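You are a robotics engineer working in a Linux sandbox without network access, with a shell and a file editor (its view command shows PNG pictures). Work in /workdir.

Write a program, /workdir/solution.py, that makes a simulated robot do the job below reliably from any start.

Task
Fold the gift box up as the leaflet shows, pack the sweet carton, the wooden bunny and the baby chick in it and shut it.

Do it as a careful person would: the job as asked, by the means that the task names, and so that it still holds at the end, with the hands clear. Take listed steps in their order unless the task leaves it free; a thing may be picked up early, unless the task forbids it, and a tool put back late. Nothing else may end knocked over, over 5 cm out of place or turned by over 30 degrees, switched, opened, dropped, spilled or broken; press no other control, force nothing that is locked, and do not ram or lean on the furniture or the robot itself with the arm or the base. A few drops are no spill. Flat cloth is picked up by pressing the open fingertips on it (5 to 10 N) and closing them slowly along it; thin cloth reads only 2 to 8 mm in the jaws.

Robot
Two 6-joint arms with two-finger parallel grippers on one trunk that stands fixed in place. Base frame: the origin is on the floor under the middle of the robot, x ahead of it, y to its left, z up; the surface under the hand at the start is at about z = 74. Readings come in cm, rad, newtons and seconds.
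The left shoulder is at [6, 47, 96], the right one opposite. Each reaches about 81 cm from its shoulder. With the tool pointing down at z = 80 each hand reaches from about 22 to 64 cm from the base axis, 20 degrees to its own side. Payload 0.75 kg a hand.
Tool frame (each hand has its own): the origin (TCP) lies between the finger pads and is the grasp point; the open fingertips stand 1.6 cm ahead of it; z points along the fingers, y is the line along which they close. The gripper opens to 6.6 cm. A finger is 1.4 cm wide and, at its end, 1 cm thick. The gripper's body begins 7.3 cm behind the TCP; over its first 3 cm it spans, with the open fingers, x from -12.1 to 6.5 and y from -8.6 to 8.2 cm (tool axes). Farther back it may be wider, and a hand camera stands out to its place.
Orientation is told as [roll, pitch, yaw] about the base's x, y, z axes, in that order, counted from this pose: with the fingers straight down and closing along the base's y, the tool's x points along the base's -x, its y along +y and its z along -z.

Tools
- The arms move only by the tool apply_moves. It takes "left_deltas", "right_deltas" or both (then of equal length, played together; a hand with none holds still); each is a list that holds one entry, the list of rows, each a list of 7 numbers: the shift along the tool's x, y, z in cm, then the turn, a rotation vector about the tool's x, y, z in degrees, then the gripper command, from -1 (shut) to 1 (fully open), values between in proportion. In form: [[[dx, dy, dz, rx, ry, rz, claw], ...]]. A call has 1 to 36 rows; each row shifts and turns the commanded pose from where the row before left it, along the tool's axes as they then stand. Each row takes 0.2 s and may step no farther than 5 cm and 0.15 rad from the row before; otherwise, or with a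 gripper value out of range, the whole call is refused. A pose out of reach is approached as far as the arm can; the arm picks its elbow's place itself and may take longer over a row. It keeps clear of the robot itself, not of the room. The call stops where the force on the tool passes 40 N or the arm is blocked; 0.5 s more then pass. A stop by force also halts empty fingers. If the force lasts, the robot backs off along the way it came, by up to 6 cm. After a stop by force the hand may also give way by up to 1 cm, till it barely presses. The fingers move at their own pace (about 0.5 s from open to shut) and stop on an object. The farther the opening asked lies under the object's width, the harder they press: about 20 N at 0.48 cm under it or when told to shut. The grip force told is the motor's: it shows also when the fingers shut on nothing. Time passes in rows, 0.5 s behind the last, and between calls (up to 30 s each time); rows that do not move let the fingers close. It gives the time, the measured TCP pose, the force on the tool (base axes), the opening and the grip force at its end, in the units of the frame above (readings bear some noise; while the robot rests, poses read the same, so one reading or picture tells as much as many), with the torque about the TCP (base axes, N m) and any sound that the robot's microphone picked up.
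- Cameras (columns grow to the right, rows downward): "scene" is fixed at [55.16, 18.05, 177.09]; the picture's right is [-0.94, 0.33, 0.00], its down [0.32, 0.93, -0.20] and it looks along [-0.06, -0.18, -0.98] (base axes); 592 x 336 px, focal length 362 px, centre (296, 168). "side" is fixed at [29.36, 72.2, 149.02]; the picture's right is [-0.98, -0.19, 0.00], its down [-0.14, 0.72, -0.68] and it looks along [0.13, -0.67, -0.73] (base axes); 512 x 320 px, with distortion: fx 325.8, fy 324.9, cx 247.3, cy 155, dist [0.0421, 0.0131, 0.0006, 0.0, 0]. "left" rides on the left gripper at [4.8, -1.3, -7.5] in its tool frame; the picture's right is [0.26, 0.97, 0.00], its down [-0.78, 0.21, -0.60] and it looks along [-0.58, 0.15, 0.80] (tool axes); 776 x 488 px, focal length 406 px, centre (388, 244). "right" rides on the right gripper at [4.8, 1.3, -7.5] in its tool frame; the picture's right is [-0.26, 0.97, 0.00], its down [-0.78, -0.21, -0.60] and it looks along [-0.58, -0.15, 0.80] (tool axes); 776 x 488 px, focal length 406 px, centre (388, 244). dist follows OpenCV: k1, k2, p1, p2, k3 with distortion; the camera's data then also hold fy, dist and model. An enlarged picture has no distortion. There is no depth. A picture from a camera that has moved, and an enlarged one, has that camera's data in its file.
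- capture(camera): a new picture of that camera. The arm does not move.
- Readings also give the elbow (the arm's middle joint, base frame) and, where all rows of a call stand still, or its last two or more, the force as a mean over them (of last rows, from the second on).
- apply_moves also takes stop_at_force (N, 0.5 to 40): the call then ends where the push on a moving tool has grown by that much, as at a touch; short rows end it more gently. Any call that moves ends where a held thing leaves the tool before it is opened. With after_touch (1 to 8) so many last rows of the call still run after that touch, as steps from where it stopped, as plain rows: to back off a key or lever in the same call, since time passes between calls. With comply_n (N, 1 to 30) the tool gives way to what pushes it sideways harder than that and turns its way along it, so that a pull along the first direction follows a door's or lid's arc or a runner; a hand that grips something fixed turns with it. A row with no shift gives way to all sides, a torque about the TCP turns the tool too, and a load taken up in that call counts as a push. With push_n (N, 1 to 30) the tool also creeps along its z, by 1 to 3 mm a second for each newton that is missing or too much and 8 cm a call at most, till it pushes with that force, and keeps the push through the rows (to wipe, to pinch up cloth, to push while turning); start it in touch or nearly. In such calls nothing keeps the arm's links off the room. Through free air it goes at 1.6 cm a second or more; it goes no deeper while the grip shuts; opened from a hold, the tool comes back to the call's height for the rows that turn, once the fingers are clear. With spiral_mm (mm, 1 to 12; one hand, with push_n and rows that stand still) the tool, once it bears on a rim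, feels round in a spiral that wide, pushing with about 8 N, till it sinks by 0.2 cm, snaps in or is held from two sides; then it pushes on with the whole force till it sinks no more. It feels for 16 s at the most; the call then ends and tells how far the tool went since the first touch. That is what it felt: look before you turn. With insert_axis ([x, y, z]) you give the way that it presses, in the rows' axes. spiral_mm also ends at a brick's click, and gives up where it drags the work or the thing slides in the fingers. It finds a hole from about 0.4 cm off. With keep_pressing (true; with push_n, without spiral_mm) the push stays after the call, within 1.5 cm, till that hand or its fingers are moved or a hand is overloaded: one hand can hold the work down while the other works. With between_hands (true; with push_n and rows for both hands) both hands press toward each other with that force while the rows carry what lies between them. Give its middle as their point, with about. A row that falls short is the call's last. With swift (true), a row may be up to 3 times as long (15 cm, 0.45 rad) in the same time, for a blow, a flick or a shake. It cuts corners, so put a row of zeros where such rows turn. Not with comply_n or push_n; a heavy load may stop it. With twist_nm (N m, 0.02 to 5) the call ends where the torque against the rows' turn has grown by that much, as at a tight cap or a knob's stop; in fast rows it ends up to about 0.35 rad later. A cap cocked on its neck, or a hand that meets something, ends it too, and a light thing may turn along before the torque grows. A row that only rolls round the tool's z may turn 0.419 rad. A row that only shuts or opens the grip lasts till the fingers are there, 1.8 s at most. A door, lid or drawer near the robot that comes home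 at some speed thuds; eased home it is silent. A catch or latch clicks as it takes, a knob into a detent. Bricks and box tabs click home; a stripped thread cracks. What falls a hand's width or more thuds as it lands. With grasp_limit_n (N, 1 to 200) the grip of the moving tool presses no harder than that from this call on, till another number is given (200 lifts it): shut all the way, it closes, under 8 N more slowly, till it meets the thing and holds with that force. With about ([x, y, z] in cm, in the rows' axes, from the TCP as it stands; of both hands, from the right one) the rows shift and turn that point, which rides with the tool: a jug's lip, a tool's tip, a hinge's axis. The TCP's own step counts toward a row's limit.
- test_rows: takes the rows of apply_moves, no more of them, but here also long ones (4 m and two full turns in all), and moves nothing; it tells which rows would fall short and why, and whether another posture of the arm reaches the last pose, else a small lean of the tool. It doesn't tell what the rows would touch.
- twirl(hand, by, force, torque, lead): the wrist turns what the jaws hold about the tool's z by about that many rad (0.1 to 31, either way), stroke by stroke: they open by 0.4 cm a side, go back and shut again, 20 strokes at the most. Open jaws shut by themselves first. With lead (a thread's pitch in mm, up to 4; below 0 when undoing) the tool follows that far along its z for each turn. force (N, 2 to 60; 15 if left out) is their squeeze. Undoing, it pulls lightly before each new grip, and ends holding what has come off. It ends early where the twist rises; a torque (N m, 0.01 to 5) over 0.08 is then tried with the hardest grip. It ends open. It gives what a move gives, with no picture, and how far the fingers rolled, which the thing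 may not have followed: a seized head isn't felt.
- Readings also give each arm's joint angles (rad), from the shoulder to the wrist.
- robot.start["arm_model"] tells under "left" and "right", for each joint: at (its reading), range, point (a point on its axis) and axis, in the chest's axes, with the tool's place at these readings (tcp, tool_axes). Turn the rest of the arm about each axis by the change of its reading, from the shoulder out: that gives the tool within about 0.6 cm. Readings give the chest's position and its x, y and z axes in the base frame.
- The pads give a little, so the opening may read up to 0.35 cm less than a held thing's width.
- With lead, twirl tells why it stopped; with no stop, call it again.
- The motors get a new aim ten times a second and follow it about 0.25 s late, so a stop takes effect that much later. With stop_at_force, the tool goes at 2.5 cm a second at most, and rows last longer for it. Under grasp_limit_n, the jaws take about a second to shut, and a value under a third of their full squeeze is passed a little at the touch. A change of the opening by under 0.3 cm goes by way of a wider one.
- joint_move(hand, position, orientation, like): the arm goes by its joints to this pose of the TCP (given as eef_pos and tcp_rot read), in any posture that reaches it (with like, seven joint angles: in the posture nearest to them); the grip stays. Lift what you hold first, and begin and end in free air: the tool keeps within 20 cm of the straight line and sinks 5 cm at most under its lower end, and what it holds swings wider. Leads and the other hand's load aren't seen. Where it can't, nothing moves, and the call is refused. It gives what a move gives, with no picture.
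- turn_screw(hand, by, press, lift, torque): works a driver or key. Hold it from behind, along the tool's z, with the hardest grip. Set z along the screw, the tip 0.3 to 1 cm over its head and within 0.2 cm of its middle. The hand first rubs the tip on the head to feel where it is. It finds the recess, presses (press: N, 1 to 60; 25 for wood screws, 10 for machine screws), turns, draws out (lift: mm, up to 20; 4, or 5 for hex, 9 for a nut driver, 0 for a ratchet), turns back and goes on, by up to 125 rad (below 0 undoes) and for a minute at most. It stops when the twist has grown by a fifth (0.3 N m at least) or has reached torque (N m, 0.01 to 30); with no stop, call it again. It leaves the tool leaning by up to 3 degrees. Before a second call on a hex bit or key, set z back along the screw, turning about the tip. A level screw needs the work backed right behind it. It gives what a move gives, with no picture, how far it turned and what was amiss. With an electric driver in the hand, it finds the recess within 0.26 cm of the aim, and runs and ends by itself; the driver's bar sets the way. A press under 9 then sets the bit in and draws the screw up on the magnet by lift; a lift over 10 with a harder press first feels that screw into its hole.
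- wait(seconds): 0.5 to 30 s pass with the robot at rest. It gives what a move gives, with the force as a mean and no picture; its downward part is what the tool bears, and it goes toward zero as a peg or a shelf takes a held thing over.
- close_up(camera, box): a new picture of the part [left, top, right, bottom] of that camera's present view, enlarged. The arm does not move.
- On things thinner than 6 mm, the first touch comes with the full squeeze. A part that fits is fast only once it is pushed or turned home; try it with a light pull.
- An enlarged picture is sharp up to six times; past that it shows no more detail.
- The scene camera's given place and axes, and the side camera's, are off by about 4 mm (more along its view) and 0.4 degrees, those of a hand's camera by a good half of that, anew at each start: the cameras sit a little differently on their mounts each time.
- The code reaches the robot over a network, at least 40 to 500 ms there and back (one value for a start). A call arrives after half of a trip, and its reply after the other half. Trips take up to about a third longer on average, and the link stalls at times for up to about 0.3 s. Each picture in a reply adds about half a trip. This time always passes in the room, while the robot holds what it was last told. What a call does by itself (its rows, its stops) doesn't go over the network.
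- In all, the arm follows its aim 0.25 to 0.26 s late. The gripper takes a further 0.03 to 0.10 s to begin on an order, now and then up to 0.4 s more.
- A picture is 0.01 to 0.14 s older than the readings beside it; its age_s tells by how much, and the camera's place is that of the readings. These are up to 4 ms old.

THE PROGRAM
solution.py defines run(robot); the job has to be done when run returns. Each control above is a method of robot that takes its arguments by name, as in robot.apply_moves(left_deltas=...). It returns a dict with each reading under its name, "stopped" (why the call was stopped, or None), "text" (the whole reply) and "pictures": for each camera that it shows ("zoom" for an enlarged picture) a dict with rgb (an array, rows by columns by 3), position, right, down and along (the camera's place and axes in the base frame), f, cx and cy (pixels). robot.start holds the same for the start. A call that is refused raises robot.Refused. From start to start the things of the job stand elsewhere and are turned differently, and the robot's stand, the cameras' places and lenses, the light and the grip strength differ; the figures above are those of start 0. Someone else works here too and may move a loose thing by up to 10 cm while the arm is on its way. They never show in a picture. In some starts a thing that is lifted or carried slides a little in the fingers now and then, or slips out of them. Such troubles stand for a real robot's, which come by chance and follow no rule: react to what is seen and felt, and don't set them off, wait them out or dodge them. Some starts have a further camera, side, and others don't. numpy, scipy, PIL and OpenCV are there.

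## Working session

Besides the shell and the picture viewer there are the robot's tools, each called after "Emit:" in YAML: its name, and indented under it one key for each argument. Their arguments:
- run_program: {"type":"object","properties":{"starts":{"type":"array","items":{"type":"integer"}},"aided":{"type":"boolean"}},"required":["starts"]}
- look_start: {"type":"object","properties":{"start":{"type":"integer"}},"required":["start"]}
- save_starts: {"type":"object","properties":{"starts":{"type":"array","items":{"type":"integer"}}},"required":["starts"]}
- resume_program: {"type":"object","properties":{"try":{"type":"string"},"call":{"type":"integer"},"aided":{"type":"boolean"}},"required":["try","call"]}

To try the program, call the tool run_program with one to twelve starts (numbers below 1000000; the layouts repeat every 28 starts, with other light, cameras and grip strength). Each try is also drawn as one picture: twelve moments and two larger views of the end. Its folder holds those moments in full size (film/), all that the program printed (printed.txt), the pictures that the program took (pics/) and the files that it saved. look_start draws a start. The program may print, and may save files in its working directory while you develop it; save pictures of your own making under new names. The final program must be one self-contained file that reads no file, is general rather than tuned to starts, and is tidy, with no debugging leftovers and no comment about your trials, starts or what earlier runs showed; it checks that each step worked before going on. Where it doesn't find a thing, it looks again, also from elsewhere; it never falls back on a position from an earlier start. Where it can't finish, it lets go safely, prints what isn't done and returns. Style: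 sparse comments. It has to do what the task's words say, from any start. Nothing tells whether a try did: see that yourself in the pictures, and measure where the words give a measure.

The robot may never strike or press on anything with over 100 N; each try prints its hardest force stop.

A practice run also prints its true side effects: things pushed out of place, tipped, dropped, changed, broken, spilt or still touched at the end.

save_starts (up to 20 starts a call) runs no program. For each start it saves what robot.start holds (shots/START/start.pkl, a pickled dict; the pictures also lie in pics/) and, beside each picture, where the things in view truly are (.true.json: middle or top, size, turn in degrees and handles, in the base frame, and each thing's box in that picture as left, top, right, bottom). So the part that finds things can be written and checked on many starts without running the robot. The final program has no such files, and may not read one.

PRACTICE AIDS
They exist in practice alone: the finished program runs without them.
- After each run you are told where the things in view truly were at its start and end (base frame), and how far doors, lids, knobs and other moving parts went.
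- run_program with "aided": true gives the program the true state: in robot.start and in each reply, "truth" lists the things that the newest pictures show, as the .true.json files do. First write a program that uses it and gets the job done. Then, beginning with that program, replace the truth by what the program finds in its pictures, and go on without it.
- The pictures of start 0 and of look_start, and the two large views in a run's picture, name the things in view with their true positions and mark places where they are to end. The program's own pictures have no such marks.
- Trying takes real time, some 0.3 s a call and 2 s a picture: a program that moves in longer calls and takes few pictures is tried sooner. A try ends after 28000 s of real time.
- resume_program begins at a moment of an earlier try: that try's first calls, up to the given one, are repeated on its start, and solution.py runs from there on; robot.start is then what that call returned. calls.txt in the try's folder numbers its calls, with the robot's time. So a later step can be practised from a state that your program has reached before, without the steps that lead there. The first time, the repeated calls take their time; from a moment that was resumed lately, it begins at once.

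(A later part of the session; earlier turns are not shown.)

```bash
cd /workdir; ls; ls runs | tail -8; wc -l m_*.py dev.py; ./lg 220
```

```text
__pycache__
cal1.pkl
dev.py
fake.py
g1.py
g2.py
g3.py
lay.py
lg
lib0.py
m_box.py
m_cal.py
m_core.py
m_job.py
m_motion.py
m_plan.py
m_room.py
m_task.py
m_vision.py
off.py
old
pics
runs
sheet.py
shots
solution.py
start0
t_gift.py
t_survey.py
tune.py
v
why.py
061_start5
062_start5
063_start0
063_start10
063_start15
063_start2
063_start21
063_start22
  144 m_box.py
  170 m_cal.py
  165 m_core.py
  179 m_job.py
  180 m_motion.py
  111 m_plan.py
   76 m_room.py
  435 m_task.py
  246 m_vision.py
  107 dev.py
 1813 total
/workdir/runs/063_start0

END the flat box is not to be seen
94 181s cpu37
/workdir/runs/063_start10
cal [31.  11.  30.9] [30.8 11.4 31. ] [array([-0.9, -0.3, -0.2,  3.7, -0.1,  1.7]), array([ 1.4,  0.3, -0.2, -4.3, -0.5, -5.6])] {'carton': (array([ 40.8, -21.7,  74.4]), 170), 'bunny': (array([ 38.5, -29.6,  74.4]), 351
33 68s cpu16 lift the back wall: l+1.3 -> box(30.8 11.4 31) l1.2 -> 
58 118s cpu17 lift the back wall: l1.2 -> box(31.0 11.4 29)
72 148s cpu17 lift the back wall: l1.3 -> 
85 178s cpu18 lift the back wall: l1.4 -> box(31.1 11.4 27)
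98 207s cpu18 lift the back wall: l1.5 -> 
111 237s cpu19 lift the back wall:
END could not lift the back wall
111 237s cpu19
/workdir/runs/063_start15
cal [30.1 15.3 15.9] [30.1 15.3 16. ] [array([-0. , -0.3,  0.3,  0.2, -0.1, -2.9]), array([-0.2,  0.1,  0.5,  1. , -1.2,  1.7])] {'carton': (array([52.7,  1.4, 74.4]), -2), 'bunny': (array([51.4, -6.8, 74.4]), -3), 'chic
33 75s cpu17 lift the back wall: l+0.9 -> box(30.1 15.3 16) l1.6 -> Ba11 box(30.3 15.2 14)
57 128s cpu18 raise the back wall:
END m, option, _ = self.choose(step)
                      ~~~~~~~~~~~^^^^^^
  File "/workdir/dev.py", line 67, in choose
    r=super().choose(work,hold,**k);vlog('   chose',work.h,'%.1f'%r[0],r[1],r[2]);log(' %s%s%.1f'%(work.h[0],'+'*bool(hold),r[0]),end='');return r
  File "/workdir/m_plan.py", line 96, in choose
    for score, k in sorted(((worth(seed), k) for k, seed in enumerate(seeds)), reverse=True)[:3]:
                    ~~~~~~^^^^^^^^^^^^^^^^^^^^^^^^^^^^^^^^^^^^^^^^^^^^^^^^^^^^^^^^^^^^^^^^^^
  File "/workdir/m_plan.py", line 96, in <genexpr>
    for score, k in sorted(((worth(seed), k) for k, seed in enumerate(seeds)), reverse=True)[:3]:
                             ~~~~~^^^^^^
  File "/workdir/m_plan.py", line 89, in worth
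    for room in self.rooms(h, work.plan(*option[:n]), hold and hold.plan(*option[n:]), clouds):
                              ~~~~~~~~~^^^^^^^^^^^^^
  File "/workdir/m_task.py", line 110, in plan
    return [(way(*pose(start, y, *option), -1), self.box, ("tuck", "lid") * (y < 8)) for y in (10.5, deep)] + \
                                                          ~~~~~~~~~~~~~~~~^~~~~~~~~
TypeError: can't multiply sequence by non-int of type 'numpy.bool'

57 128s cpu18
/workdir/runs/063_start2
cal [ 27.7   2.5 -25.3] [ 28.3   2.4 -25. ] [array([-0. , -0.6,  1. ,  0.2,  0.2, -1.2]), array([ 0.6, -0.4,  0.2, -0.5,  0.7, -1.4])] {'carton': (array([ 41.3, -26.8,  74.4]), 117), 'bunny': (array([ 33.5, -29.5,  74.4]
33 72s cpu17 lift the back wall: l+0.5 -> box(28.2 2.4 -25) l0.5 -> 
58 126s cpu19 lift the back wall: l0.4 -> 
74 161s cpu20 lift the back wall: l0.4 -> 
88 194s cpu21 lift the back wall: l0.4 -> box(28.1 2.4 -27)
103 228s cpu22 lift the back wall: l0.4 -> 
119 263s cpu22 lift the back wall:
END could not lift the back wall
119 263s cpu22
/workdir/runs/063_start21
cal [ 34.1  17.6 -11. ] [ 33.1  17.9 -10. ] [array([ 0.5, -0.3,  0.2,  1.1, -4.1, -2.3]), array([-0.9, -0.5,  0.8,  0. , -0.7, -2.8])] {'carton': (array([ 50.2, -20.1,  74.4]), 57), 'bunny': (array([ 43.9, -14.8,  74.4])
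33 67s cpu16 lift the back wall: l+0.9 FAILED the box has moved -> box(32.9 17.9 -11)
46 94s cpu17 lift the back wall: l+0.9 FAILED the right hand fell short -> chick(11.1 -29.4 2.0 -112 t0)
59 117s cpu17 lift the back wall: l+0.8 FAILED the right hand fell short -> 
72 140s cpu18 lift the back wall: l+1.0 FAILED the right hand fell short -> 
85 162s cpu18 lift the back wall: l+1.0 FAILED the right hand fell short -> 
98 185s cpu19 lift the back wall:
END could not lift the back wall
98 185s cpu19
/workdir/runs/063_start22
cal [38.3 10.8  7.2] [38.1 10.8  7. ] [array([ 0.1, -0.1,  0.1, -0.4, -0.6, -0.4]), array([ 0.2,  0. ,  0.3, -0.5, -1.7, -2.8])] {'carton': (array([ 43.3, -22.3,  74.4]), 165), 'bunny': (array([ 40.2, -29.9,  74.4]), 345
31 67s cpu17 lift the back wall: l+0.9 -> box(38.1 10.8 7) l1.1 -> 
55 118s cpu17 lift the back wall: l0.8 -> Ba12 box(38.4 10.8 4)
69 149s cpu18 raise the back wall:
END m, option, _ = self.choose(step)
                      ~~~~~~~~~~~^^^^^^
  File "/workdir/dev.py", line 67, in choose
    r=super().choose(work,hold,**k);vlog('   chose',work.h,'%.1f'%r[0],r[1],r[2]);log(' %s%s%.1f'%(work.h[0],'+'*bool(hold),r[0]),end='');return r
  File "/workdir/m_plan.py", line 96, in choose
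    for score, k in sorted(((worth(seed), k) for k, seed in enumerate(seeds)), reverse=True)[:3]:
                    ~~~~~~^^^^^^^^^^^^^^^^^^^^^^^^^^^^^^^^^^^^^^^^^^^^^^^^^^^^^^^^^^^^^^^^^^
  File "/workdir/m_plan.py", line 96, in <genexpr>
    for score, k in sorted(((worth(seed), k) for k, seed in enumerate(seeds)), reverse=True)[:3]:
                             ~~~~~^^^^^^
  File "/workdir/m_plan.py", line 89, in worth
    for room in self.rooms(h, work.plan(*option[:n]), hold and hold.plan(*option[n:]), clouds):
                              ~~~~~~~~~^^^^^^^^^^^^^
  File "/workdir/m_task.py", line 110, in plan
    return [(way(*pose(start, y, *option), -1), self.box, ("tuck", "lid") * (y < 8)) for y in (10.5, deep)] + \
                                                          ~~~~~~~~~~~~~~~~^~~~~~~~~
TypeError: can't multiply sequence by non-int of type 'numpy.bool'

69 149s cpu18
17:25:52
```

```bash
cd /workdir; cat m_core.py m_box.py m_room.py
```

```text
import math
import re
from collections import Counter
from functools import cache, lru_cache

import cv2
import numpy as np
from scipy.ndimage import map_coordinates
from scipy.optimize import least_squares
from scipy.spatial.transform import Rotation

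TABLE = 74.0
HANDS = ("left", "right")
TIP = 1.6  # fingertips ahead of the TCP
X, Y, Z = np.eye(3)
DOWN = np.diag([-1.0, 1.0, -1.0])
JOINTS = [0, 1, 3, 4, 5, 6]
LAG = np.array([4.8, 2.8, 8.8, 3.6, 2.3, 5.6]) / 1000  # joint friction, as the angle by which a joint trails
LAG_LOADED = np.array([0.0, 1.4, 0.0, 0.0, 0.0, 0.0]) / 1000  # this and the next two: rad for each N m
GIVE = np.array([12.0, 3.5, 5.0, 40.0, 9.0, 40.0]) / 1000
SAG = np.array([0.0, 2.9, 2.0, 10.0, 8.0, 0.0]) / 1000


class Failed(Exception):
    pass


def unit(v):
    v = np.asarray(v, float)
    return v / np.linalg.norm(v, axis=-1, keepdims=True)


def rot(v):
    return cv2.Rodrigues(np.asarray(v, float))[0]


def turn(axis, degrees):
    return rot(np.asarray(axis, float) * np.radians(degrees))


def rotvec(R):
    return Rotation.from_matrix(R).as_rotvec()


def from_rpy(rpy):
    return Rotation.from_euler("xyz", rpy).as_matrix() @ DOWN


def cross(a, b):
    return np.array([a[1] * b[2] - a[2] * b[1], a[2] * b[0] - a[0] * b[2], a[0] * b[1] - a[1] * b[0]])


def tool_axes(along, closing):
    z = along / math.hypot(*along)
    x = cross(closing, z)
    x = x / math.hypot(*x)
    return np.array([x, cross(z, x), z]).T


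class Arm:
    """Kinematics of one arm. True poses are those of the fingertips, with the joints' offsets added."""

    def __init__(self, name, start):
        m = start["arm_model"][name]
        chest = np.array([0.0, 0.0, round(start["chest position"][2], 1)])
        self.name = name
        self.at = np.array(m["at"])[JOINTS]
        self.points = np.array(m["point"])[JOINTS] + chest
        self.axes = unit(np.array(m["axis"])[JOINTS])
        self.limits = np.array(m["range"])[JOINTS]
        self.R = Rotation.from_matrix(np.array(m["tool_axes"]).T).as_matrix()
        self.tip = np.array(m["tcp"]) + chest + TIP * self.R[:, 2]
        self.offset = np.zeros(6)
        self.measure()
        self.grip = 1.0
        self.read(start)
        self.reset()
        self.sent, self.lessons = (self.raw[0] + [0.15, 0.05, 0.9], DOWN), 0
        cam = start["pictures"][name]
        axes = self.raw[1].T @ np.column_stack([cam["right"], cam["down"], cam["along"]])
        self.told_mount = np.array([4.8, -1.3 if name == "left" else 1.3, -7.5 - TIP]), Rotation.from_matrix(axes).as_matrix()
        self.mount = self.told_mount

    def measure(self):
        tip, _, P, A = self.chain(np.zeros(6))
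        self.shoulder, self.sense = P[1], np.sign(A[0, 2])
        self.upper, self.fore, self.hand = (np.linalg.norm(v) for v in (P[2] - P[1], P[4] - P[2], tip - P[4]))
        self.crook = math.atan2(*(P[2] - P[1])[::2])

    def read(self, r):
        n = self.name
        R = from_rpy(r[n + "_tcp_rot"])
        self.raw = (np.array(r[n + "_eef_pos"]) + TIP * R[:, 2], R)
        self.q = self.ik(*self.raw, np.array(r[n + "_joint angles"])[JOINTS])[0]
        self.gap = r[n + "_finger_gap"]
        self.force = np.array(r[n + "_force"])

    def reset(self):
        self.sent = self.raw
        self.lead = np.zeros(6)
        self.q_goal = self.q.copy()
        self.push = np.zeros(3)

    def learn(self):
        """Corrects the reckoning of the commanded pose by where a move through free air has left the arm."""
        self.lessons += 1
        miss = np.clip(self.pose[0] - self.goal[0], -0.5, 0.5)
        self.sent = (self.sent[0] + miss * max(1 / (self.lessons + 1), 0.15), self.sent[1])

    def slack(self, q, force):
        """How far each joint trails its command, and how far it gives way under the arm's weight and that force."""
        p, _, P, A = self.chain(q)
        masses = np.array([(P[1] + P[2]) / 2, (P[2] + P[4]) / 2, 0.6 * P[4] + 0.4 * p])
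        borne = np.array([7.8, 6.9, 8.8]) * (np.arange(6)[:, None] <= [1, 2, 4])
        lever = borne @ masses - borne.sum(1)[:, None] * P
        weight = (lever[:, 0] * A[:, 1] - lever[:, 1] * A[:, 0]) / 100
        return LAG + LAG_LOADED * np.abs(weight), SAG * weight - GIVE * (np.cross(A, p - P) @ force) / 100

    def chain(self, q):
        R, t, P, A = np.eye(3), np.zeros(3), np.empty((6, 3)), np.empty((6, 3))
        for i in range(6):
            P[i], A[i] = R @ self.points[i] + t, R @ self.axes[i]
            R = R @ rot(self.axes[i] * (q[i] - self.at[i]))
            t = P[i] - R @ self.points[i]
        return R @ self.tip + t, R @ self.R, P, A

    def fk(self, q):
        return self.chain(q)[:2]

    def ik(self, p, R, q):
        q = np.array(q, float)
        for _ in range(25):
            p0, R0, P, A = self.chain(q)
            e = np.r_[p - p0, 20 * cv2.Rodrigues(R @ R0.T)[0].ravel()]
            if np.abs(e).max() < 2e-3:
                break
            J = np.vstack([np.cross(A, p0 - P).T, 20 * A.T])
            d = J.T @ np.linalg.solve(J @ J.T + 0.05 * np.eye(6), e)
            q = np.clip(q + d * min(1.0, 0.4 / np.abs(d).max()), *self.limits.T)
        return q, np.abs(e).max()

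    def posture(self, p, R):
        """Joint angles for this pose with the elbow up and the wrist bent down, how far it is out of reach, and the elbow."""
        x, y, z = p - self.hand * R[:, 2] - self.shoulder
        r, heading, a, b = math.hypot(x, y), math.atan2(y, x), self.upper, self.fore
        bend = math.acos(min(max((r * r + z * z - a * a - b * b) / (2 * a * b), -1), 1))
        rise = math.atan2(r, z) - math.atan2(b * math.sin(bend), a + b * math.cos(bend))
        ch, sh, c, s = math.cos(heading), math.sin(heading), math.cos(rise + bend), math.sin(rise + bend)
        W = np.array([[ch * c, sh * c, -s], [-sh, ch, 0], [ch * s, sh * s, c]]) @ R
        q = np.array([self.sense * heading, rise - self.crook, bend + self.crook, self.sense * math.atan2(W[1, 2], W[0, 2]),
                      math.acos(min(W[2, 2], 1)), self.sense * math.atan2(W[2, 1], -W[2, 0])])
        elbow = self.shoulder + a * np.array([ch * math.sin(rise), sh * math.sin(rise), math.cos(rise)])
        return q, max(math.hypot(r, z) - a - b, 0), elbow

    @property
    def pose(self):
        return self.fk(self.q + self.offset)

    @property
    def goal(self):
        return self.fk(self.q_goal + self.offset)

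    def camera(self, q=None):
        p, R = self.fk((self.q if q is None else q) + self.offset)
        return p + R @ self.mount[0], R @ self.mount[1]
from m_core import *

# ---------------------------------------------------------------- the box
# Box frame: origin under the middle of the floor, x toward the lid, y to the left; z = 0 is the card's mid-plane.
CARD = 0.2
LONG, WIDE, HIGH = 9.07, 5.35, 6.0
LID_AT, TUCK_AT, EAR_AT, WING_AT, TOP_AT, INNER_AT = 11.35, 21.83, 8.85, 8.27, 15.07, 15.57


def mirrored(half):
    return half + [(x, -y) for x, y in half[::-1]]


def box_panels():
    """name: (parent, point on the crease, its axis, outline in the flat blank)"""
    panels = {
        "floor": (None, (0, 0), Z, mirrored([(WIDE, LONG), (-WIDE, LONG)])),
        "front": ("floor", (-WIDE, 0), Y, mirrored([(-10.24, 0.2), (-10.55, 0.8), (-11.33, 1.1), (-11.33, EAR_AT), (-WIDE, EAR_AT)])),
        "back": ("floor", (WIDE, 0), -Y, mirrored([(LID_AT, EAR_AT), (WIDE, EAR_AT)])),
        "lid": ("back", (LID_AT, 0), -Y, mirrored([(TUCK_AT, WING_AT), (LID_AT, WING_AT)])),
        "tuck": ("lid", (TUCK_AT, 0), -Y, mirrored([(27.26, 5.62), (27.1, 6.48), (26.62, 7.18), (25.92, 7.66), (25.06, 7.84), (TUCK_AT, 7.84)])),
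    }
    ear = [(11.17, EAR_AT), (11.0, 11.32), (9.57, 13.78), (5.97, 13.78), (5.58, 13.42), (5.58, EAR_AT)]
    wing = [(21.34, WING_AT), (19.49, 13.44), (15.94, 13.44), (14.63, 12.55), (13.51, 11.65), (12.62, 10.76), (12.03, 9.87), (11.7, 9.0), (11.58, WING_AT)]
    sides = [
        ("front ear", "front", EAR_AT, [(-x, y) for x, y in ear]),
        ("back ear", "back", EAR_AT, ear),
        ("wing", "lid", WING_AT, wing),
        ("outer", "floor", LONG, [(5.44, LONG), (5.44, TOP_AT), (-5.44, TOP_AT), (-5.44, LONG)]),
        ("top", "outer", TOP_AT, [(5.1, TOP_AT), (5.1, INNER_AT), (-5.1, INNER_AT), (-5.1, TOP_AT)]),
        ("inner", "top", INNER_AT, [(5.1, INNER_AT), (4.85, 21.38), (3.9, 21.38), (3.7, 21.58), (1.95, 21.58), (1.75, 21.38), (-1.75, 21.38),
                                    (-1.95, 21.58), (-3.7, 21.58), (-3.9, 21.38), (-4.85, 21.38), (-5.1, INNER_AT)]),
    ]
    for side, s in zip(HANDS, (1, -1)):
        for name, parent, at, outline in sides:
            parent = parent if parent in panels else f"{side} {parent}"
            panels[f"{side} {name}"] = (parent, (0, s * at), s * X, [(x, s * y) for x, y in outline])
    return panels


PANELS = box_panels()
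NAMES = list(PANELS)
INDEX = {name: i for i, name in enumerate(NAMES)}
GRID = 20  # cells a cm in the map of the flat blank


def flat_map():
    labels = np.full((44 * GRID, 48 * GRID), -1, np.int32)
    for i, (_, _, _, outline) in enumerate(PANELS.values()):
        corners = ((np.array(outline) + [14, 24]) * GRID - 0.5)[:, ::-1]
        cv2.fillPoly(labels, [np.round(corners * 16).astype(np.int32)], i, shift=4)
    return labels


LABELS = flat_map()


def label_at(x, y):
    i = np.clip(((x + 14) * GRID).astype(int), 0, LABELS.shape[0] - 1)
    j = np.clip(((y + 24) * GRID).astype(int), 0, LABELS.shape[1] - 1)
    return LABELS[i, j]


def edge_samples(step=0.45):
    """Points along the panels' edges: panel, place, direction and outward normal, in the flat blank."""
    out = []
    for i, (_, _, _, outline) in enumerate(PANELS.values()):
        poly = np.c_[outline, np.zeros(len(outline))]
        sign = np.sign(np.cross(poly, np.roll(poly, -1, 0))[:, 2].sum())
        for a, b in zip(poly, np.roll(poly, -1, 0)):
            length = np.linalg.norm(b - a)
            n = int((length - 0.4) / step)
            for s in 0.2 + (np.arange(n) + 0.5) / max(n, 1) * (length - 0.4):
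                t = (b - a) / length
                out.append((i, a + s * t, t, sign * np.cross(t, Z)))
    return [np.array(column) for column in zip(*out)]


EDGE_PANEL, EDGE_AT, EDGE_ALONG, EDGE_OUT = edge_samples()


class Box:
    """state: x, y, yaw, then the fold of each crease; angles in degrees."""

    def __init__(self, state):
        self.state = np.array(state, float)
        n = len(NAMES)
        self.R, self.t = np.empty((n, 3, 3)), np.empty((n, 3))
        self.R[0], self.t[0] = turn(Z, state[2]), [state[0], state[1], TABLE + CARD / 2]
        for i in range(1, n):
            parent, at, axis, _ = PANELS[NAMES[i]]
            k, at = INDEX[parent], np.array([*at, 0.0])
            self.R[i] = self.R[k] @ turn(axis, state[2 + i])
            self.t[i] = self.t[k] + (self.R[k] - self.R[i]) @ at

    def __getitem__(self, name):
        return self.state[2 + INDEX[name]]

    def over(self, side):
        """How far a side's inner wall is rolled over its outer wall."""
        return self[f"{side} top"] + self[f"{side} inner"]

    def placed(self, place):
        return Box(np.r_[place, self.state[3:]])

    def folded(self, folds):
        state = self.state.copy()
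        for name, angle in folds.items():
            state[2 + INDEX[name]] = angle
        return box_of(tuple(state))

    def point(self, p, panel="floor"):
        i = INDEX[panel]
        return np.asarray(p, float) @ self.R[i].T + self.t[i]

    def vector(self, v, panel="floor"):
        return np.asarray(v, float) @ self.R[INDEX[panel]].T

    def local(self, p, panel="floor"):
        i = INDEX[panel]
        return (np.asarray(p, float) - self.t[i]) @ self.R[i]

    def edges(self, k, lift):
        R = self.R[EDGE_PANEL[k]]
        return np.einsum("nij,nj->ni", R, EDGE_AT[k]) + R[:, :, 2] * lift[:, None] + self.t[EDGE_PANEL[k]]

    def cast(self, origin, rays, panels=None):
        """The first panel that each ray meets (-1 for none) and how far along the ray it lies."""
        label, depth = np.full(len(rays), -1), np.full(len(rays), np.inf)
        for i in range(len(NAMES)) if panels is None else panels:
            o, d = (origin - self.t[i]) @ self.R[i], rays @ self.R[i]
            s = np.clip(-o[2] / (d[:, 2] + 1e-12), -1e4, 1e4)
            hit = (label_at(o[0] + s * d[:, 0], o[1] + s * d[:, 1]) == i) & (s > 0) & (s < depth)
            label[hit], depth[hit] = i, s[hit]
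        return label, depth


@lru_cache(500)
def box_of(state):
    return Box(state)


def flat_box(x, y, yaw):
    return Box(np.r_[x, y, yaw, np.zeros(len(NAMES) - 1)])
from m_box import *

# ---------------------------------------------------------------- clearance
PLATFORM_EDGE, PLATFORM_TOP = 17.0, 83.0


def gap_of(grip):
    return 3.3 * (grip + 1)


def grip_of(gap):
    return gap / 3.3 - 1


@cache
def hand_blocks(grip, loaded=False):
    """The gripper's half y > 0 as blocks in the frame of its fingertips: middles and half sizes. The first four are a finger."""
    g = gap_of(grip) / 2
    spans = [(-w, w, g, g + t, near, far) for w, t, near, far in [(0.7, 1.0, 0, 2.5), (1.5, 1.6, 2.5, 4.5), (2.6, 2.5, 4.5, 7), (3.0, 2.5, 7, 9)]]
    spans += [(-3, 3, -8.6, 8.6, 8.9, 12), (3, 6.5, -3, 3, 8.5, 11.5), (-12.3, -3, -2.8, 2.8, 10.5, 16), (-3.2, 3.2, -3.5, 3.5, 12, 24)]
    spans += [(-3.3, 3.3, -g, g, -0.5, 1.5)] * loaded
    spans = np.array(spans, np.float32).reshape(-1, 3, 2) * np.float32([[1], [1], [-1]])
    return spans.mean(2), np.abs(spans[:, :, 1] - spans[:, :, 0]) / 2


@cache
def hand_points(grip):
    points = []
    for middle, half in zip(*hand_blocks(grip)):
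        grid = np.stack(np.meshgrid(*[np.linspace(-1, 1, 2 + int(h)) for h in half]), -1).reshape(-1, 3)
        points.append(middle + grid[np.abs(grid).max(1) == 1] * half)
    points = np.concatenate(points)
    points = points[points[:, 1] >= 0]
    return np.r_[points, points * [1, -1, 1]]


def panel_points():
    x, y = (a.ravel() for a in np.meshgrid(np.arange(-10.5, 28, 1.5), np.arange(-21, 22, 1.5)))
    label = label_at(x, y)
    return np.r_[label[label >= 0], EDGE_PANEL[::2]], np.r_[np.c_[x, y, 0 * x][label >= 0], EDGE_AT[::2]]


SPOT_PANEL, SPOT_AT = panel_points()


def box_cloud(box, touched=()):
    """Points on the card, each with the first block of the hand that has to keep off it."""
    first = np.where(np.isin(SPOT_PANEL, [INDEX[name] for name in touched]), 3, 0)
    return np.c_[np.einsum("nij,nj->ni", box.R[SPOT_PANEL], SPOT_AT) + box.t[SPOT_PANEL], first].astype(np.float32)


def arm_cloud(arm, p, R, grip):
    elbow, wrist = arm.posture(p, R)[2], p - arm.hand * R[:, 2]
    ring = 3.2 * np.array([(np.cos(a), np.sin(a), 0) for a in np.arange(8) * np.pi / 4]) @ tool_axes(wrist - elbow, Z + 0.01 * X).T
    points = np.r_[hand_points(grip) @ R.T + p, (np.linspace(elbow, wrist, 12)[:, None] + ring).reshape(-1, 3)]
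    return np.c_[points, np.zeros(len(points))].astype(np.float32)


def clearance(arm, p, R, grip, cloud, elbow, loaded=False):
    """How near the hand and the forearm come to these points and the platform, and the hand behind its tips to the table."""
    middle, half = hand_blocks(grip, loaded)
    local = np.float32(R.T) @ cloud[:, :3].T - np.float32(R.T @ p)[:, None]
    x, y, z = local
    close = x * x + y * y + (z + 11) ** 2 < 280
    d = np.abs(np.array([x[close], np.abs(y[close]), z[close]]) - middle[:, :, None]) - half[:, :, None]
    d = np.sqrt((np.maximum(d, 0) ** 2).sum(1)) + np.minimum(d.max(1), 0)
    near = d[np.arange(len(d))[:, None] >= cloud[close, 3]].min(initial=5.0)
    low = p + (middle * [1, 0, 1]) @ R.T - (half + middle * Y) @ np.abs(R.T)
    near = min(near, low[1:, 2].min() - TABLE)
    if (np.maximum(low[:, 0] - PLATFORM_EDGE, low[:, 2] - PLATFORM_TOP) < 2).any():
        out = hand_points(grip) @ R.T + p - [PLATFORM_EDGE, 0, PLATFORM_TOP]
        near = min(near, np.maximum(out[:, 0], out[:, 2]).min())
    link = np.float32(R.T @ (elbow - p) + arm.hand * Z)
    z = z + np.float32(arm.hand)
    t = np.clip((x * link[0] + y * link[1] + z * link[2]) / (link @ link), 0, 1)
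    return float(min(near, np.sqrt(((x - t * link[0]) ** 2 + (y - t * link[1]) ** 2 + (z - t * link[2]) ** 2).min(initial=1e4)) - 4.0))
```

```bash
cd /workdir; cat m_vision.py m_motion.py
```

```text
from m_box import *

# ---------------------------------------------------------------- pictures


def sample(image, uv, outside=0.0):
    return map_coordinates(image, [uv[..., 1] - 0.5, uv[..., 0] - 0.5], order=1, cval=outside)


class View:
    def __init__(self, picture, pose=None):
        self.rgb = picture["rgb"]
        self.f, self.centre = picture["f"], np.array([picture["cx"], picture["cy"]])
        self.size = np.array(self.rgb.shape[1::-1])
        self.p, self.R = pose or told_pose(picture)
        smooth = cv2.GaussianBlur(self.rgb.astype(np.float32), (0, 0), 0.8)
        r, g, b = np.moveaxis(smooth, 2, 0)
        self.smooth = smooth
        self.magenta = r + b - 2 * g
        self.light = np.log(g + 8)
        lr, lb = np.log((r + 6) / (g + 6)), np.log((b + 6) / (g + 6))
        self.pink = ((lr + lb > 0.17) & (lr > 0.1) & (r > 45)).astype(np.float32)
        self.wood = ((lb < -0.13) & (lr + lb < 0.1) & (r > 50)).astype(np.float32)
        self.blue = ((lb - lr > 0.2) & (lb > 0.03) & (b > 60)).astype(np.float32)
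        self.pale = ((np.abs(lr) < 0.13) & (np.abs(lb) < 0.13) & (g > 100)).astype(np.float32)
        self.lr, self.lb = lr, lb

    def project(self, P, pose=None):
        p, R = pose or (self.p, self.R)
        d = (np.asarray(P, float) - p) @ R
        return self.centre + self.f * d[..., :2] / np.maximum(d[..., 2:], 0.1)

    def rays(self, uv):
        d = (np.asarray(uv, float) - self.centre) / self.f
        return np.concatenate([d, np.ones_like(d[..., :1])], -1) @ self.R.T

    def on_level(self, uv, z):
        d = self.rays(uv)
        return self.p + d * (z - self.p[2]) / d[..., 2:]


def told_pose(picture):
    axes = np.column_stack([picture["right"], picture["down"], picture["along"]])
    return np.array(picture["position"], float), Rotation.from_matrix(axes).as_matrix()


def shifted(pose, d):
    return pose[0] + d[:3], rot(d[3:]) @ pose[1]


def find_blank(view):
    """Matches the flat blank's shape to the pink on the table. Gives the box and the share of it that is seen."""
    cells = 2
    gx, gy = np.meshgrid(np.arange(-20, 100, 1 / cells), np.arange(-70, 80, 1 / cells), indexing="ij")
    uv = view.project(np.dstack([gx, gy, np.full(gx.shape, TABLE + CARD)]))
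    pink, wood = sample(view.pink, uv), sample(view.wood, uv)
    tx, ty = np.meshgrid(*[np.arange(-30 * cells, 30 * cells + 1) / cells] * 2, indexing="ij")
    best = (-np.inf,)
    for yaw in range(-180, 180, 3):
        c, s = np.cos(np.radians(yaw)), np.sin(np.radians(yaw))
        shape = (label_at(c * tx + s * ty, c * ty - s * tx) >= 0).astype(np.float32)
        score = cv2.matchTemplate(pink - wood, shape, cv2.TM_CCORR) / shape.sum()
        i, j = np.unravel_index(score.argmax(), score.shape)
        if score[i, j] > best[0]:
            best = (score[i, j], gx[i, j] + 30, gy[i, j] + 30, yaw)
    return flat_box(*best[1:]), best[0]


def seen_edges(view, box):
    """The box's edge points in sight: index, side of the card, pixel, outward normal, what lies beyond."""
    k = np.arange(len(EDGE_AT))
    R = box.R[EDGE_PANEL]
    P = box.edges(k, np.zeros(len(k)))
    along, out = np.einsum("nij,nj->ni", R, EDGE_ALONG), np.einsum("nij,nj->ni", R, EDGE_OUT)
    u = view.project(P)
    t = view.project(P + 0.01 * along) - u
    n = unit(np.c_[t[:, 1], -t[:, 0]] + 1e-12)
    n *= np.where(((view.project(P + 0.01 * out) - u) * n).sum(1) < 0, -1, 1)[:, None]
    lift = CARD / 2 * np.sign(((view.project(P + 0.01 * R[:, :, 2]) - u) * n).sum(1))
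    depth = (P - view.p) @ view.R[:, 2]
    reach = (0.3 * view.f / np.maximum(depth, 1))[:, None]
    first = box.cast(view.p, view.rays(u - 0.3 * reach * n))[1]
    inside = box.cast(view.p, view.rays(u - reach * n))[0]
    beyond = box.cast(view.p, view.rays(u + reach * n))[0]
    ok = (depth > 3) & (first > depth - 0.5) & (inside >= 0) & (u > 4).all(1) & (u < view.size - 4).all(1)
    ok &= np.linalg.norm(t, axis=1) > 0.3 * 0.01 * view.f / np.maximum(depth, 1)
    k, lift = k[ok], lift[ok]
    return k, lift, view.project(box.edges(k, lift)), n[ok], beyond[ok]


def nearest_step(strength, t, reach):
    """Where along each line the strongest step lies, near ones preferred."""
    j = (strength * np.exp(-0.5 * (t / reach) ** 2)).argmax(1)
    w = np.where(np.abs(np.arange(len(t)) - j[:, None]) <= 2, np.maximum(strength, 0) ** 2, 0)
    return w @ t / (w.sum(1) + 1e-9), strength[np.arange(len(j)), j] > 0


def outline_points(view, u, n, reach, beyond):
    t = np.arange(-reach - 3, reach + 3.01, 0.5)
    line = u[:, None] + n[:, None] * t[:, None]
    pink, other, m = sample(view.pink, line), sample(beyond, line), sample(view.magenta, line)
    strength = np.where((pink[:, :-12] > 0.9) & (other[:, 12:] > 0.9), m[:, 4:-8] - m[:, 8:-4], 0)
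    d, ok = nearest_step(strength, t[6:-6], reach)
    return u + n * d[:, None], ok


def locate_camera(view, box, search):
    """Fits the camera's pose to the flat blank. Gives the pose and its covariance, or None."""
    told = (view.p, view.R)
    d = np.zeros(6)
    flat = np.flatnonzero(label_at(*(EDGE_AT + 0.9 * EDGE_OUT).T[:2]) < 0)
    if search:
        score = cv2.GaussianBlur(view.pink - view.wood, (0, 0), 4)
        inner, outer = (box.point(EDGE_AT[flat[::2]] + s * EDGE_OUT[flat[::2]]) for s in (-0.9, 0.9))
        shifts = np.stack(np.meshgrid(*[np.arange(-search, search + 1, 5)] * 2), -1).reshape(-1, 1, 2)
        best = -np.inf
        for roll in np.radians(np.arange(-10, 11, 2.5)):
            for ahead in (-2, 0, 2):
                trial = np.r_[ahead * view.R[:, 2], roll * view.R[:, 2]]
                pose = shifted(told, trial)
                s = (sample(score, view.project(inner, pose) + shifts) - sample(score, view.project(outer, pose) + shifts)).sum(1)
                if s.max() > best:
                    best, (du, dv) = s.max(), shifts[s.argmax(), 0] / view.f
                    d = trial + np.r_[0, 0, 0, dv * view.R[:, 0] - du * view.R[:, 1]]
    for reach in (20, 16, 12, 8, 5, 3, 3):
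        view.p, view.R = shifted(told, d)
        k, lift, u, n, _ = seen_edges(view, box)
        target, ok = outline_points(view, u, n, reach, view.wood)
        ok &= np.isin(k, flat)
        if ok.sum() < 40:
            return None
        P, target, n = box.edges(k[ok], lift[ok]), target[ok], n[ok]
        fit = least_squares(lambda d: np.r_[((view.project(P, shifted(told, d)) - target) * n).sum(1), 0.1 * d[:3]],
                            d, loss="cauchy", f_scale=max(0.5, reach / 6))
        d = fit.x
    if np.median(np.abs(fit.fun)) > 0.5 or np.percentile(np.abs(fit.fun), 85) > 1.2:
        return None
    view.p, view.R = shifted(told, d)
    return (view.p, view.R), 0.4 ** 2 * np.linalg.inv(fit.jac.T @ fit.jac)


# ---------------------------------------------------------------- the table and the things on it
CELL = 0.5
TABLE_X, TABLE_Y = np.meshgrid(np.arange(10, 85, CELL), np.arange(-55, 55, CELL), indexing="ij")


def blobs(mask, close):
    mask = cv2.morphologyEx(mask.astype(np.uint8), cv2.MORPH_CLOSE, np.ones((close, close), np.uint8))
    return sorted(cv2.findContours(mask, cv2.RETR_EXTERNAL, cv2.CHAIN_APPROX_SIMPLE)[0], key=cv2.contourArea, reverse=True)


def hull(mask, area):
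    """The cells within the convex hull of all patches of at least that many square cm."""
    mask = cv2.morphologyEx(mask.astype(np.uint8), cv2.MORPH_OPEN, np.ones((2, 2), np.uint8))
    patches = [outline for outline in blobs(mask, 3) if cv2.contourArea(outline) * CELL ** 2 > area]
    return cv2.fillPoly(0 * mask, [cv2.convexHull(np.concatenate(patches))] if patches else [], 1) > 0


def survey(view):
    """How far each cell of the table is from its edge, the tray and the leaflet, and points on these two."""
    uv = view.project(np.dstack([TABLE_X, TABLE_Y, np.full(TABLE_X.shape, TABLE + 0.4)]))
    table = hull(sample(view.wood + view.pink, uv) > 0.5, 250)
    tray = hull((sample(view.blue, uv) > 0.5) & table, 15)
    paper = hull((sample(view.pale, uv) > 0.5) & table & ~tray & (TABLE_X > 48), 60)
    beyond = np.cumsum(paper, 0) > 0
    foot = (np.cumsum(beyond, 0) == 1) & (np.arange(TABLE_Y.shape[1]) % 4 == 0)
    rim = tray & (np.indices(tray.shape) % 3 == 0).all(0)
    points = [np.c_[TABLE_X[m] + 0.45 * z, TABLE_Y[m], np.tile([TABLE + z, m is rim], (m.sum(), 1))] for m, z in [(rim, 1)] + [(foot, z) for z in range(0, 28, 3)]]
    free = (table & ~tray & ~beyond).astype(np.uint8)
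    return cv2.distanceTransform(free, cv2.DIST_L2, 5) * CELL, np.concatenate(points).astype(np.float32)


def prism(outline, height):
    return np.array([(x, y, z) for x, y in outline for z in (0, height)], float)


def disc(x, radius):
    return [(x + radius * np.cos(a), radius * np.sin(a)) for a in np.arange(16) * np.pi / 8]


def ball(x, z, radius, half):
    return np.array([(*p, z + half * np.sin(a)) for a in np.linspace(-1.5, 1.5, 7) for p in disc(x, radius * np.cos(a))])


# each gift as convex parts, with the origin under the point where it is gripped and its width along y
GIFTS = {
    "carton": [prism(mirrored([(3, 2), (-3, 2)]), 2.2)],
    "bunny": [prism(disc(-0.4, 1.7), 1.8), prism(disc(2.1, 1.15), 1.8), prism(mirrored([(2.6, 0.9), (4.3, 1.0), (4.8, 0.55)]), 1.8)],
    "chick": [ball(0, 1.3, 1.7, 1.3), ball(0.65, 2.45, 1.05, 1.05)],
}


class Gift:
    def __init__(self, name, foot, heading):
        self.name, self.foot, self.heading = name, np.array(foot, float), heading
        self.parts = [part @ turn(Z, heading).T + foot for part in GIFTS[name]]
        self.width = 2 * float(GIFTS[name][0][:, 1].max())

    def cloud(self):
        points = np.concatenate([np.r_[part[::3], (part[::3] + part.mean(0)) / 2] if len(part) > 12 else np.linspace(part, np.roll(part, 2, 0), 4).reshape(-1, 3)
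                                 for part in self.parts])
        return np.c_[points, np.zeros(len(points))].astype(np.float32)

    def shadow(self, view, corner, shape):
        mask = np.zeros(shape, np.uint8)
        for part in self.parts:
            cv2.fillConvexPoly(mask, cv2.convexHull(np.round((view.project(part) - corner - 0.5) * 8).astype(np.int32)), 1, shift=3)
        return mask


def middle_of(mask):
    m = cv2.moments(mask, True)
    return np.array([m["m10"], m["m01"]]) / max(m["m00"], 1) + 0.5


def find_gift(view, name, level):
    """The gift whose outline best matches a patch of its colour, or None. level(p) is the height of what it would stand on there."""
    lr, lb, green = view.lr, view.lb, view.smooth[..., 1]
    colour = {"carton": (lr < -0.15) & (lr + lb < -0.35) & (green > 40),
              "bunny": (lr > -0.09) & (lb > -0.16) & (lr + lb < 0.16) & (green > 95),
              "chick": (lb < -0.58) & (lr > -0.08) & (green > 50)}[name]
    best, half = (0.62, None), np.concatenate(GIFTS[name]).mean(0)[2]
    for outline in blobs(cv2.morphologyEx(colour.astype(np.uint8), cv2.MORPH_OPEN, np.ones((2, 2), np.uint8)), 3)[:40]:
        u, v, w, h = cv2.boundingRect(outline)
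        spot = view.on_level([u + w / 2, v + h / 2], TABLE + half)
        z, scale = level(spot), view.f / np.linalg.norm(spot - view.p)
        if z is None or not (2.5 < max(w, h) / scale < 12 and cv2.contourArea(outline) > 5 * scale ** 2):
            continue
        corner, shape = np.array([u - w // 2, v - h // 2]), (2 * h, 2 * w)
        patch = cv2.fillPoly(np.zeros(shape, np.uint8), [outline - corner], 1)
        target = view.on_level(corner + middle_of(patch), z + half)

        def match(heading):
            gift = Gift(name, target - half * Z, heading)
            for _ in range(2):
                gift = Gift(name, gift.foot + target - view.on_level(corner + middle_of(gift.shadow(view, corner, shape)), z + half), heading)
            mask = gift.shadow(view, corner, shape)
            return (mask & patch).sum() / (mask | patch).sum(), gift
        found = max(map(match, range(0, 360, 15)), key=lambda m: m[0])
        found = max(map(match, found[1].heading + np.arange(-9, 10, 1.5)), key=lambda m: m[0])
        beak = np.argwhere((lr > 0.45) & (lb < -0.6))[:, ::-1] + 0.5 if name == "chick" else []
        beak = [d for d in view.on_level(beak, z + 2.45) - found[1].foot if 1.2 < math.hypot(*d[:2]) < 2.6] if len(beak) else []
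        if len(beak) > 2:
            found = found[0], match(np.degrees(math.atan2(*np.median(beak, 0)[1::-1])))[1]
        best = max(best, found, key=lambda m: m[0])
    return best[1]
from m_room import *
from m_vision import *

# ---------------------------------------------------------------- motion
OTHER = {"left": "right", "right": "left"}
SIDE = {"left": 1, "right": -1}


def way(p=None, R=None, grip=None, push=(0, 0, 0), speed=None):
    """A waypoint: the fingertips' place, the tool's axes, the grip, the force that the tool is to exert, and cm/s."""
    return p, R, grip, np.asarray(push, float), speed


def ease(arm, q, miss):
    """How far a posture is from the joints' limits, a stretched elbow and a straight wrist, on the scale of a clearance."""
    inside = np.minimum(q - arm.limits[:, 0], arm.limits[:, 1] - q).min()
    return min(8 * inside - 1.2, 40 * inside - 2.5, 8 * (q[2] - 0.35), 10 * abs(q[4]) - 2) - 2 * miss


class Motion:
    def __init__(self, robot):
        self.robot = robot
        self.arms = {h: Arm(h, robot.start) for h in HANDS}
        self.reply = robot.start
        self.box = None
        self.carrying = False
        self.trail = {h: [] for h in HANDS}
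        self.clicks = 0
        self.things = np.zeros((0, 4), np.float32)

    def call(self, name, **args):
        r = self.reply = getattr(self.robot, name)(**args)
        if "left_eef_pos" in r:
            for arm in self.arms.values():
                arm.read(r)
        self.clicks += r["text"].count("click")
        return r

    def steps(self, arm, points, start=None):
        """Cuts waypoints into one step (true joint angles, grip, force) for each row."""
        q, grip, push = start or (arm.q_goal + arm.offset, arm.grip, arm.push)
        a = (*arm.fk(q), grip, push, 15)
        out = []
        for w in points:
            b = [old if new is None else new for old, new in zip(a, way(*w))]
            v = rotvec(b[1] @ a[1].T)
            n = max(1, int(np.ceil(max(np.linalg.norm(b[0] - a[0]) / (0.2 * b[4]), np.linalg.norm(v) / 0.1, np.linalg.norm(b[3] - a[3]) / 9) - 1e-3)))
            for t in np.arange(1, n + 1) / n:
                q, miss = arm.ik(a[0] + (b[0] - a[0]) * t, rot(v * t) @ a[1], q)
                if miss > 0.05:
                    raise Failed(f"the {arm.name} hand can't reach {np.round(b[0], 1)}")
                out.append((q, a[2] + (b[2] - a[2]) * t, a[3] + (b[3] - a[3]) * t))
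            a = b
        return out

    def rows(self, arm, steps):
        rows, states = [], []
        q0, (p0, R0), lead, jaws = arm.q_goal, arm.sent, arm.lead, arm.grip
        for q, grip, push in steps:
            q = q - arm.offset
            lag, sag = arm.slack(q, push)
            lead = np.clip(lead + 5 * (q - q0), -lag, lag)
            p, R = arm.fk(q + lead - sag)
            shift, v = R0.T @ (p - TIP * R[:, 2] - p0) + TIP * Z, rotvec(R0.T @ R)
            shift, v = shift / max(1, np.linalg.norm(shift) / 4.95), v / max(1, np.linalg.norm(v) / 0.148)
            R = R0 @ rot(v)
            p = p0 + R0 @ (shift - TIP * Z) + TIP * R[:, 2]
            if abs(grip - jaws) > 0.1 or abs(grip) > 0.999:
                jaws = float(np.clip(grip, -1, 1))
            rows.append([*map(float, shift), *map(float, np.degrees(v)), jaws])
            q0, p0, R0 = q, p, R
            states.append((q, lead, (p, R), jaws, push))
        return rows, states

    def play(self, plans, **args):
        """Runs steps, the same number for each hand. Card that springs from a finger does not end the move."""
        while n := min(36, *map(len, plans.values())):
            held = {h: (arm.q_goal + arm.offset, arm.grip, arm.push) for h, arm in self.arms.items() if arm.push.any()}
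            parts = {h: self.rows(self.arms[h], steps[:n]) for h, steps in plans.items()}
            r = self.call("apply_moves", **{h + "_deltas": [rows] for h, (rows, _) in parts.items()}, **args)
            if row := re.search(r"row (\d+)", r["stopped"] or ""):
                n = min(n, max(int(row[1]), 1))
            for h, (_, states) in parts.items():
                arm = self.arms[h]
                arm.q_goal, arm.lead, arm.sent, arm.grip, arm.push = states[n - 1]
                self.trail[h] += plans[h][:n]
            short = [h for h in plans if f"{h} hand out of reach" in r["text"]]
            for h in HANDS if r["stopped"] else short:
                self.arms[h].reset()
            if short:
                raise Failed(f"the {short[0]} hand fell short")
            if r["stopped"] and (self.carrying or "left the tool" not in r["stopped"]):
                raise Failed(r["stopped"])
            plans = {h: steps[n - bool(r["stopped"]):] for h, steps in plans.items()}
            if r["stopped"]:
                plans = {h: [step] * min(map(len, plans.values())) for h, step in held.items()} | plans

    def move(self, h, *points, **args):
        self.play({h: self.steps(self.arms[h], points)}, **args)

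    def wait(self, seconds):
        self.call("wait", seconds=seconds)

    def back_out(self, h):
        """Takes a hand back along the way that it has come since it left free air."""
        trail = [(q, grip, np.zeros(3)) for q, grip, _ in self.trail[h][::-1]]
        self.play({h: trail}, grasp_limit_n=200)
        self.trail[h] = []

    def obstacles(self, h):
        other = self.arms[OTHER[h]]
        return np.concatenate([self.things, arm_cloud(other, *other.goal, other.grip)] + ([box_cloud(self.box)] if self.box else []))

    def swing(self, arm, q0, q1, grip):
        """Steps from one posture to another, by the joints."""
        t = np.linspace(0, 1, 30)
        poses = [arm.fk(q0 + (q1 - q0) * s) for s in t]
        cost = np.cumsum([0] + [max(np.linalg.norm(b[0] - a[0]) / 4.0, np.linalg.norm(rotvec(b[1] @ a[1].T)) / 0.12, np.abs(q1 - q0).max() / 29 / 0.2)
                                for a, b in zip(poses, poses[1:])]) + 1e-6 * t
        marks = np.r_[np.linspace(0, cost[-1], 2 + int(cost[-1]))[1:-1], np.maximum(cost[-1] - np.array([0.35, 0.08]), cost[-1] * 0.6), cost[-1]]
        return [(q0 + (q1 - q0) * s, grip, np.zeros(3)) for s in np.interp(np.sort(marks), cost, t)]

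    def route(self, h, p, R, grip, load=0):
        """Steps through free air to that pose, by the first of some detours that keeps clear of everything."""
        arm = self.arms[h]
        cloud = self.obstacles(h)
        q0, (q1, miss) = arm.q_goal + arm.offset, arm.ik(p, R, arm.posture(p, R)[0])
        if miss > 0.02:
            raise Failed(f"the {h} hand can't reach {np.round(p, 1)}")

        def room_at(q):
            tip, axes, P, _ = arm.chain(q)
            return min(clearance(arm, tip, axes, grip_of(load) if load else grip, cloud, P[2], load > 0), tip[2] - TABLE), tip

        ends = [(q0, *arm.fk(q0)), (q1, p, R)]
        room = [min(room_at(q)[0], 2.0) - 0.1 for q, _, _ in ends]
        rng = np.random.default_rng(0)
        # a detour leads from either end back along the tool, to the hand's own side, up and toward the robot
        detours = [(0, 0, 0, 0), (0, 0, 6, 0), (6, 0, 0, 0), (5, 0, 8, 0), (10, 0, 0, 0), (0, 10, 6, 0), (3, 12, 5, 4), (5, 0, 16, 0), (6, 14, 12, 0), (6, 22, 16, 0)]
        detours = [np.array([d, d]) for d in detours]
        best = (-np.inf, None, None)
        for i in range(70):
            detour = detours[i] if i < len(detours) else best[2] + rng.normal(size=(2, 4)) * [3, 6, 4, 3] * (rng.random((2, 4)) < 0.5)
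            vias = [arm.ik(e - back * A[:, 2] + [-near, SIDE[h] * aside, up], A, q)[0] for (q, e, A), (back, aside, up, near) in zip(ends, detour) if i]
            path = [q0, *vias, q1]
            legs = [self.swing(arm, a, b, grip) for a, b in zip(path, path[1:])]
            steps = [s for leg in legs[:-1] for s in leg[:-3] + leg[-1:]] + legs[-1]
            margin = np.inf
            for q, _, _ in steps:
                near, tip = room_at(q)
                need = min(2.0, *(r + 0.25 * np.linalg.norm(tip - e[1]) for r, e in zip(room, ends)))
                margin = min(margin, near - need)
                if margin < best[0]:
                    break
            if margin > best[0]:
                best = (margin, steps, detour)
            if best[0] > -0.02 * i:
                break
        if best[0] < -1.2:
            raise Failed(f"the {h} hand has no free way to {np.round(p, 1)}")
        return best[1]

    def travel(self, h, p, R, grip=None, load=0):
        arm = self.arms[h]
        if grip is not None and grip < arm.grip:
            self.play({h: [(arm.q_goal + arm.offset, grip, np.zeros(3))]})
        steps = self.route(h, p, R, arm.grip if grip is None else grip, load)
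        self.trail[h] = []
        self.play({h: steps})
        self.trail[h] = steps[-1:]
        arm.learn()

    def settle(self, h, within=0.15):
        arm = self.arms[h]
        for _ in range(3):
            if np.linalg.norm(arm.pose[0] - arm.goal[0]) < within:
                break
            q, arm.q_goal = arm.q_goal + arm.offset, arm.q.copy()
            self.play({h: [(q, arm.grip, np.zeros(3))]})
            arm.learn()
```

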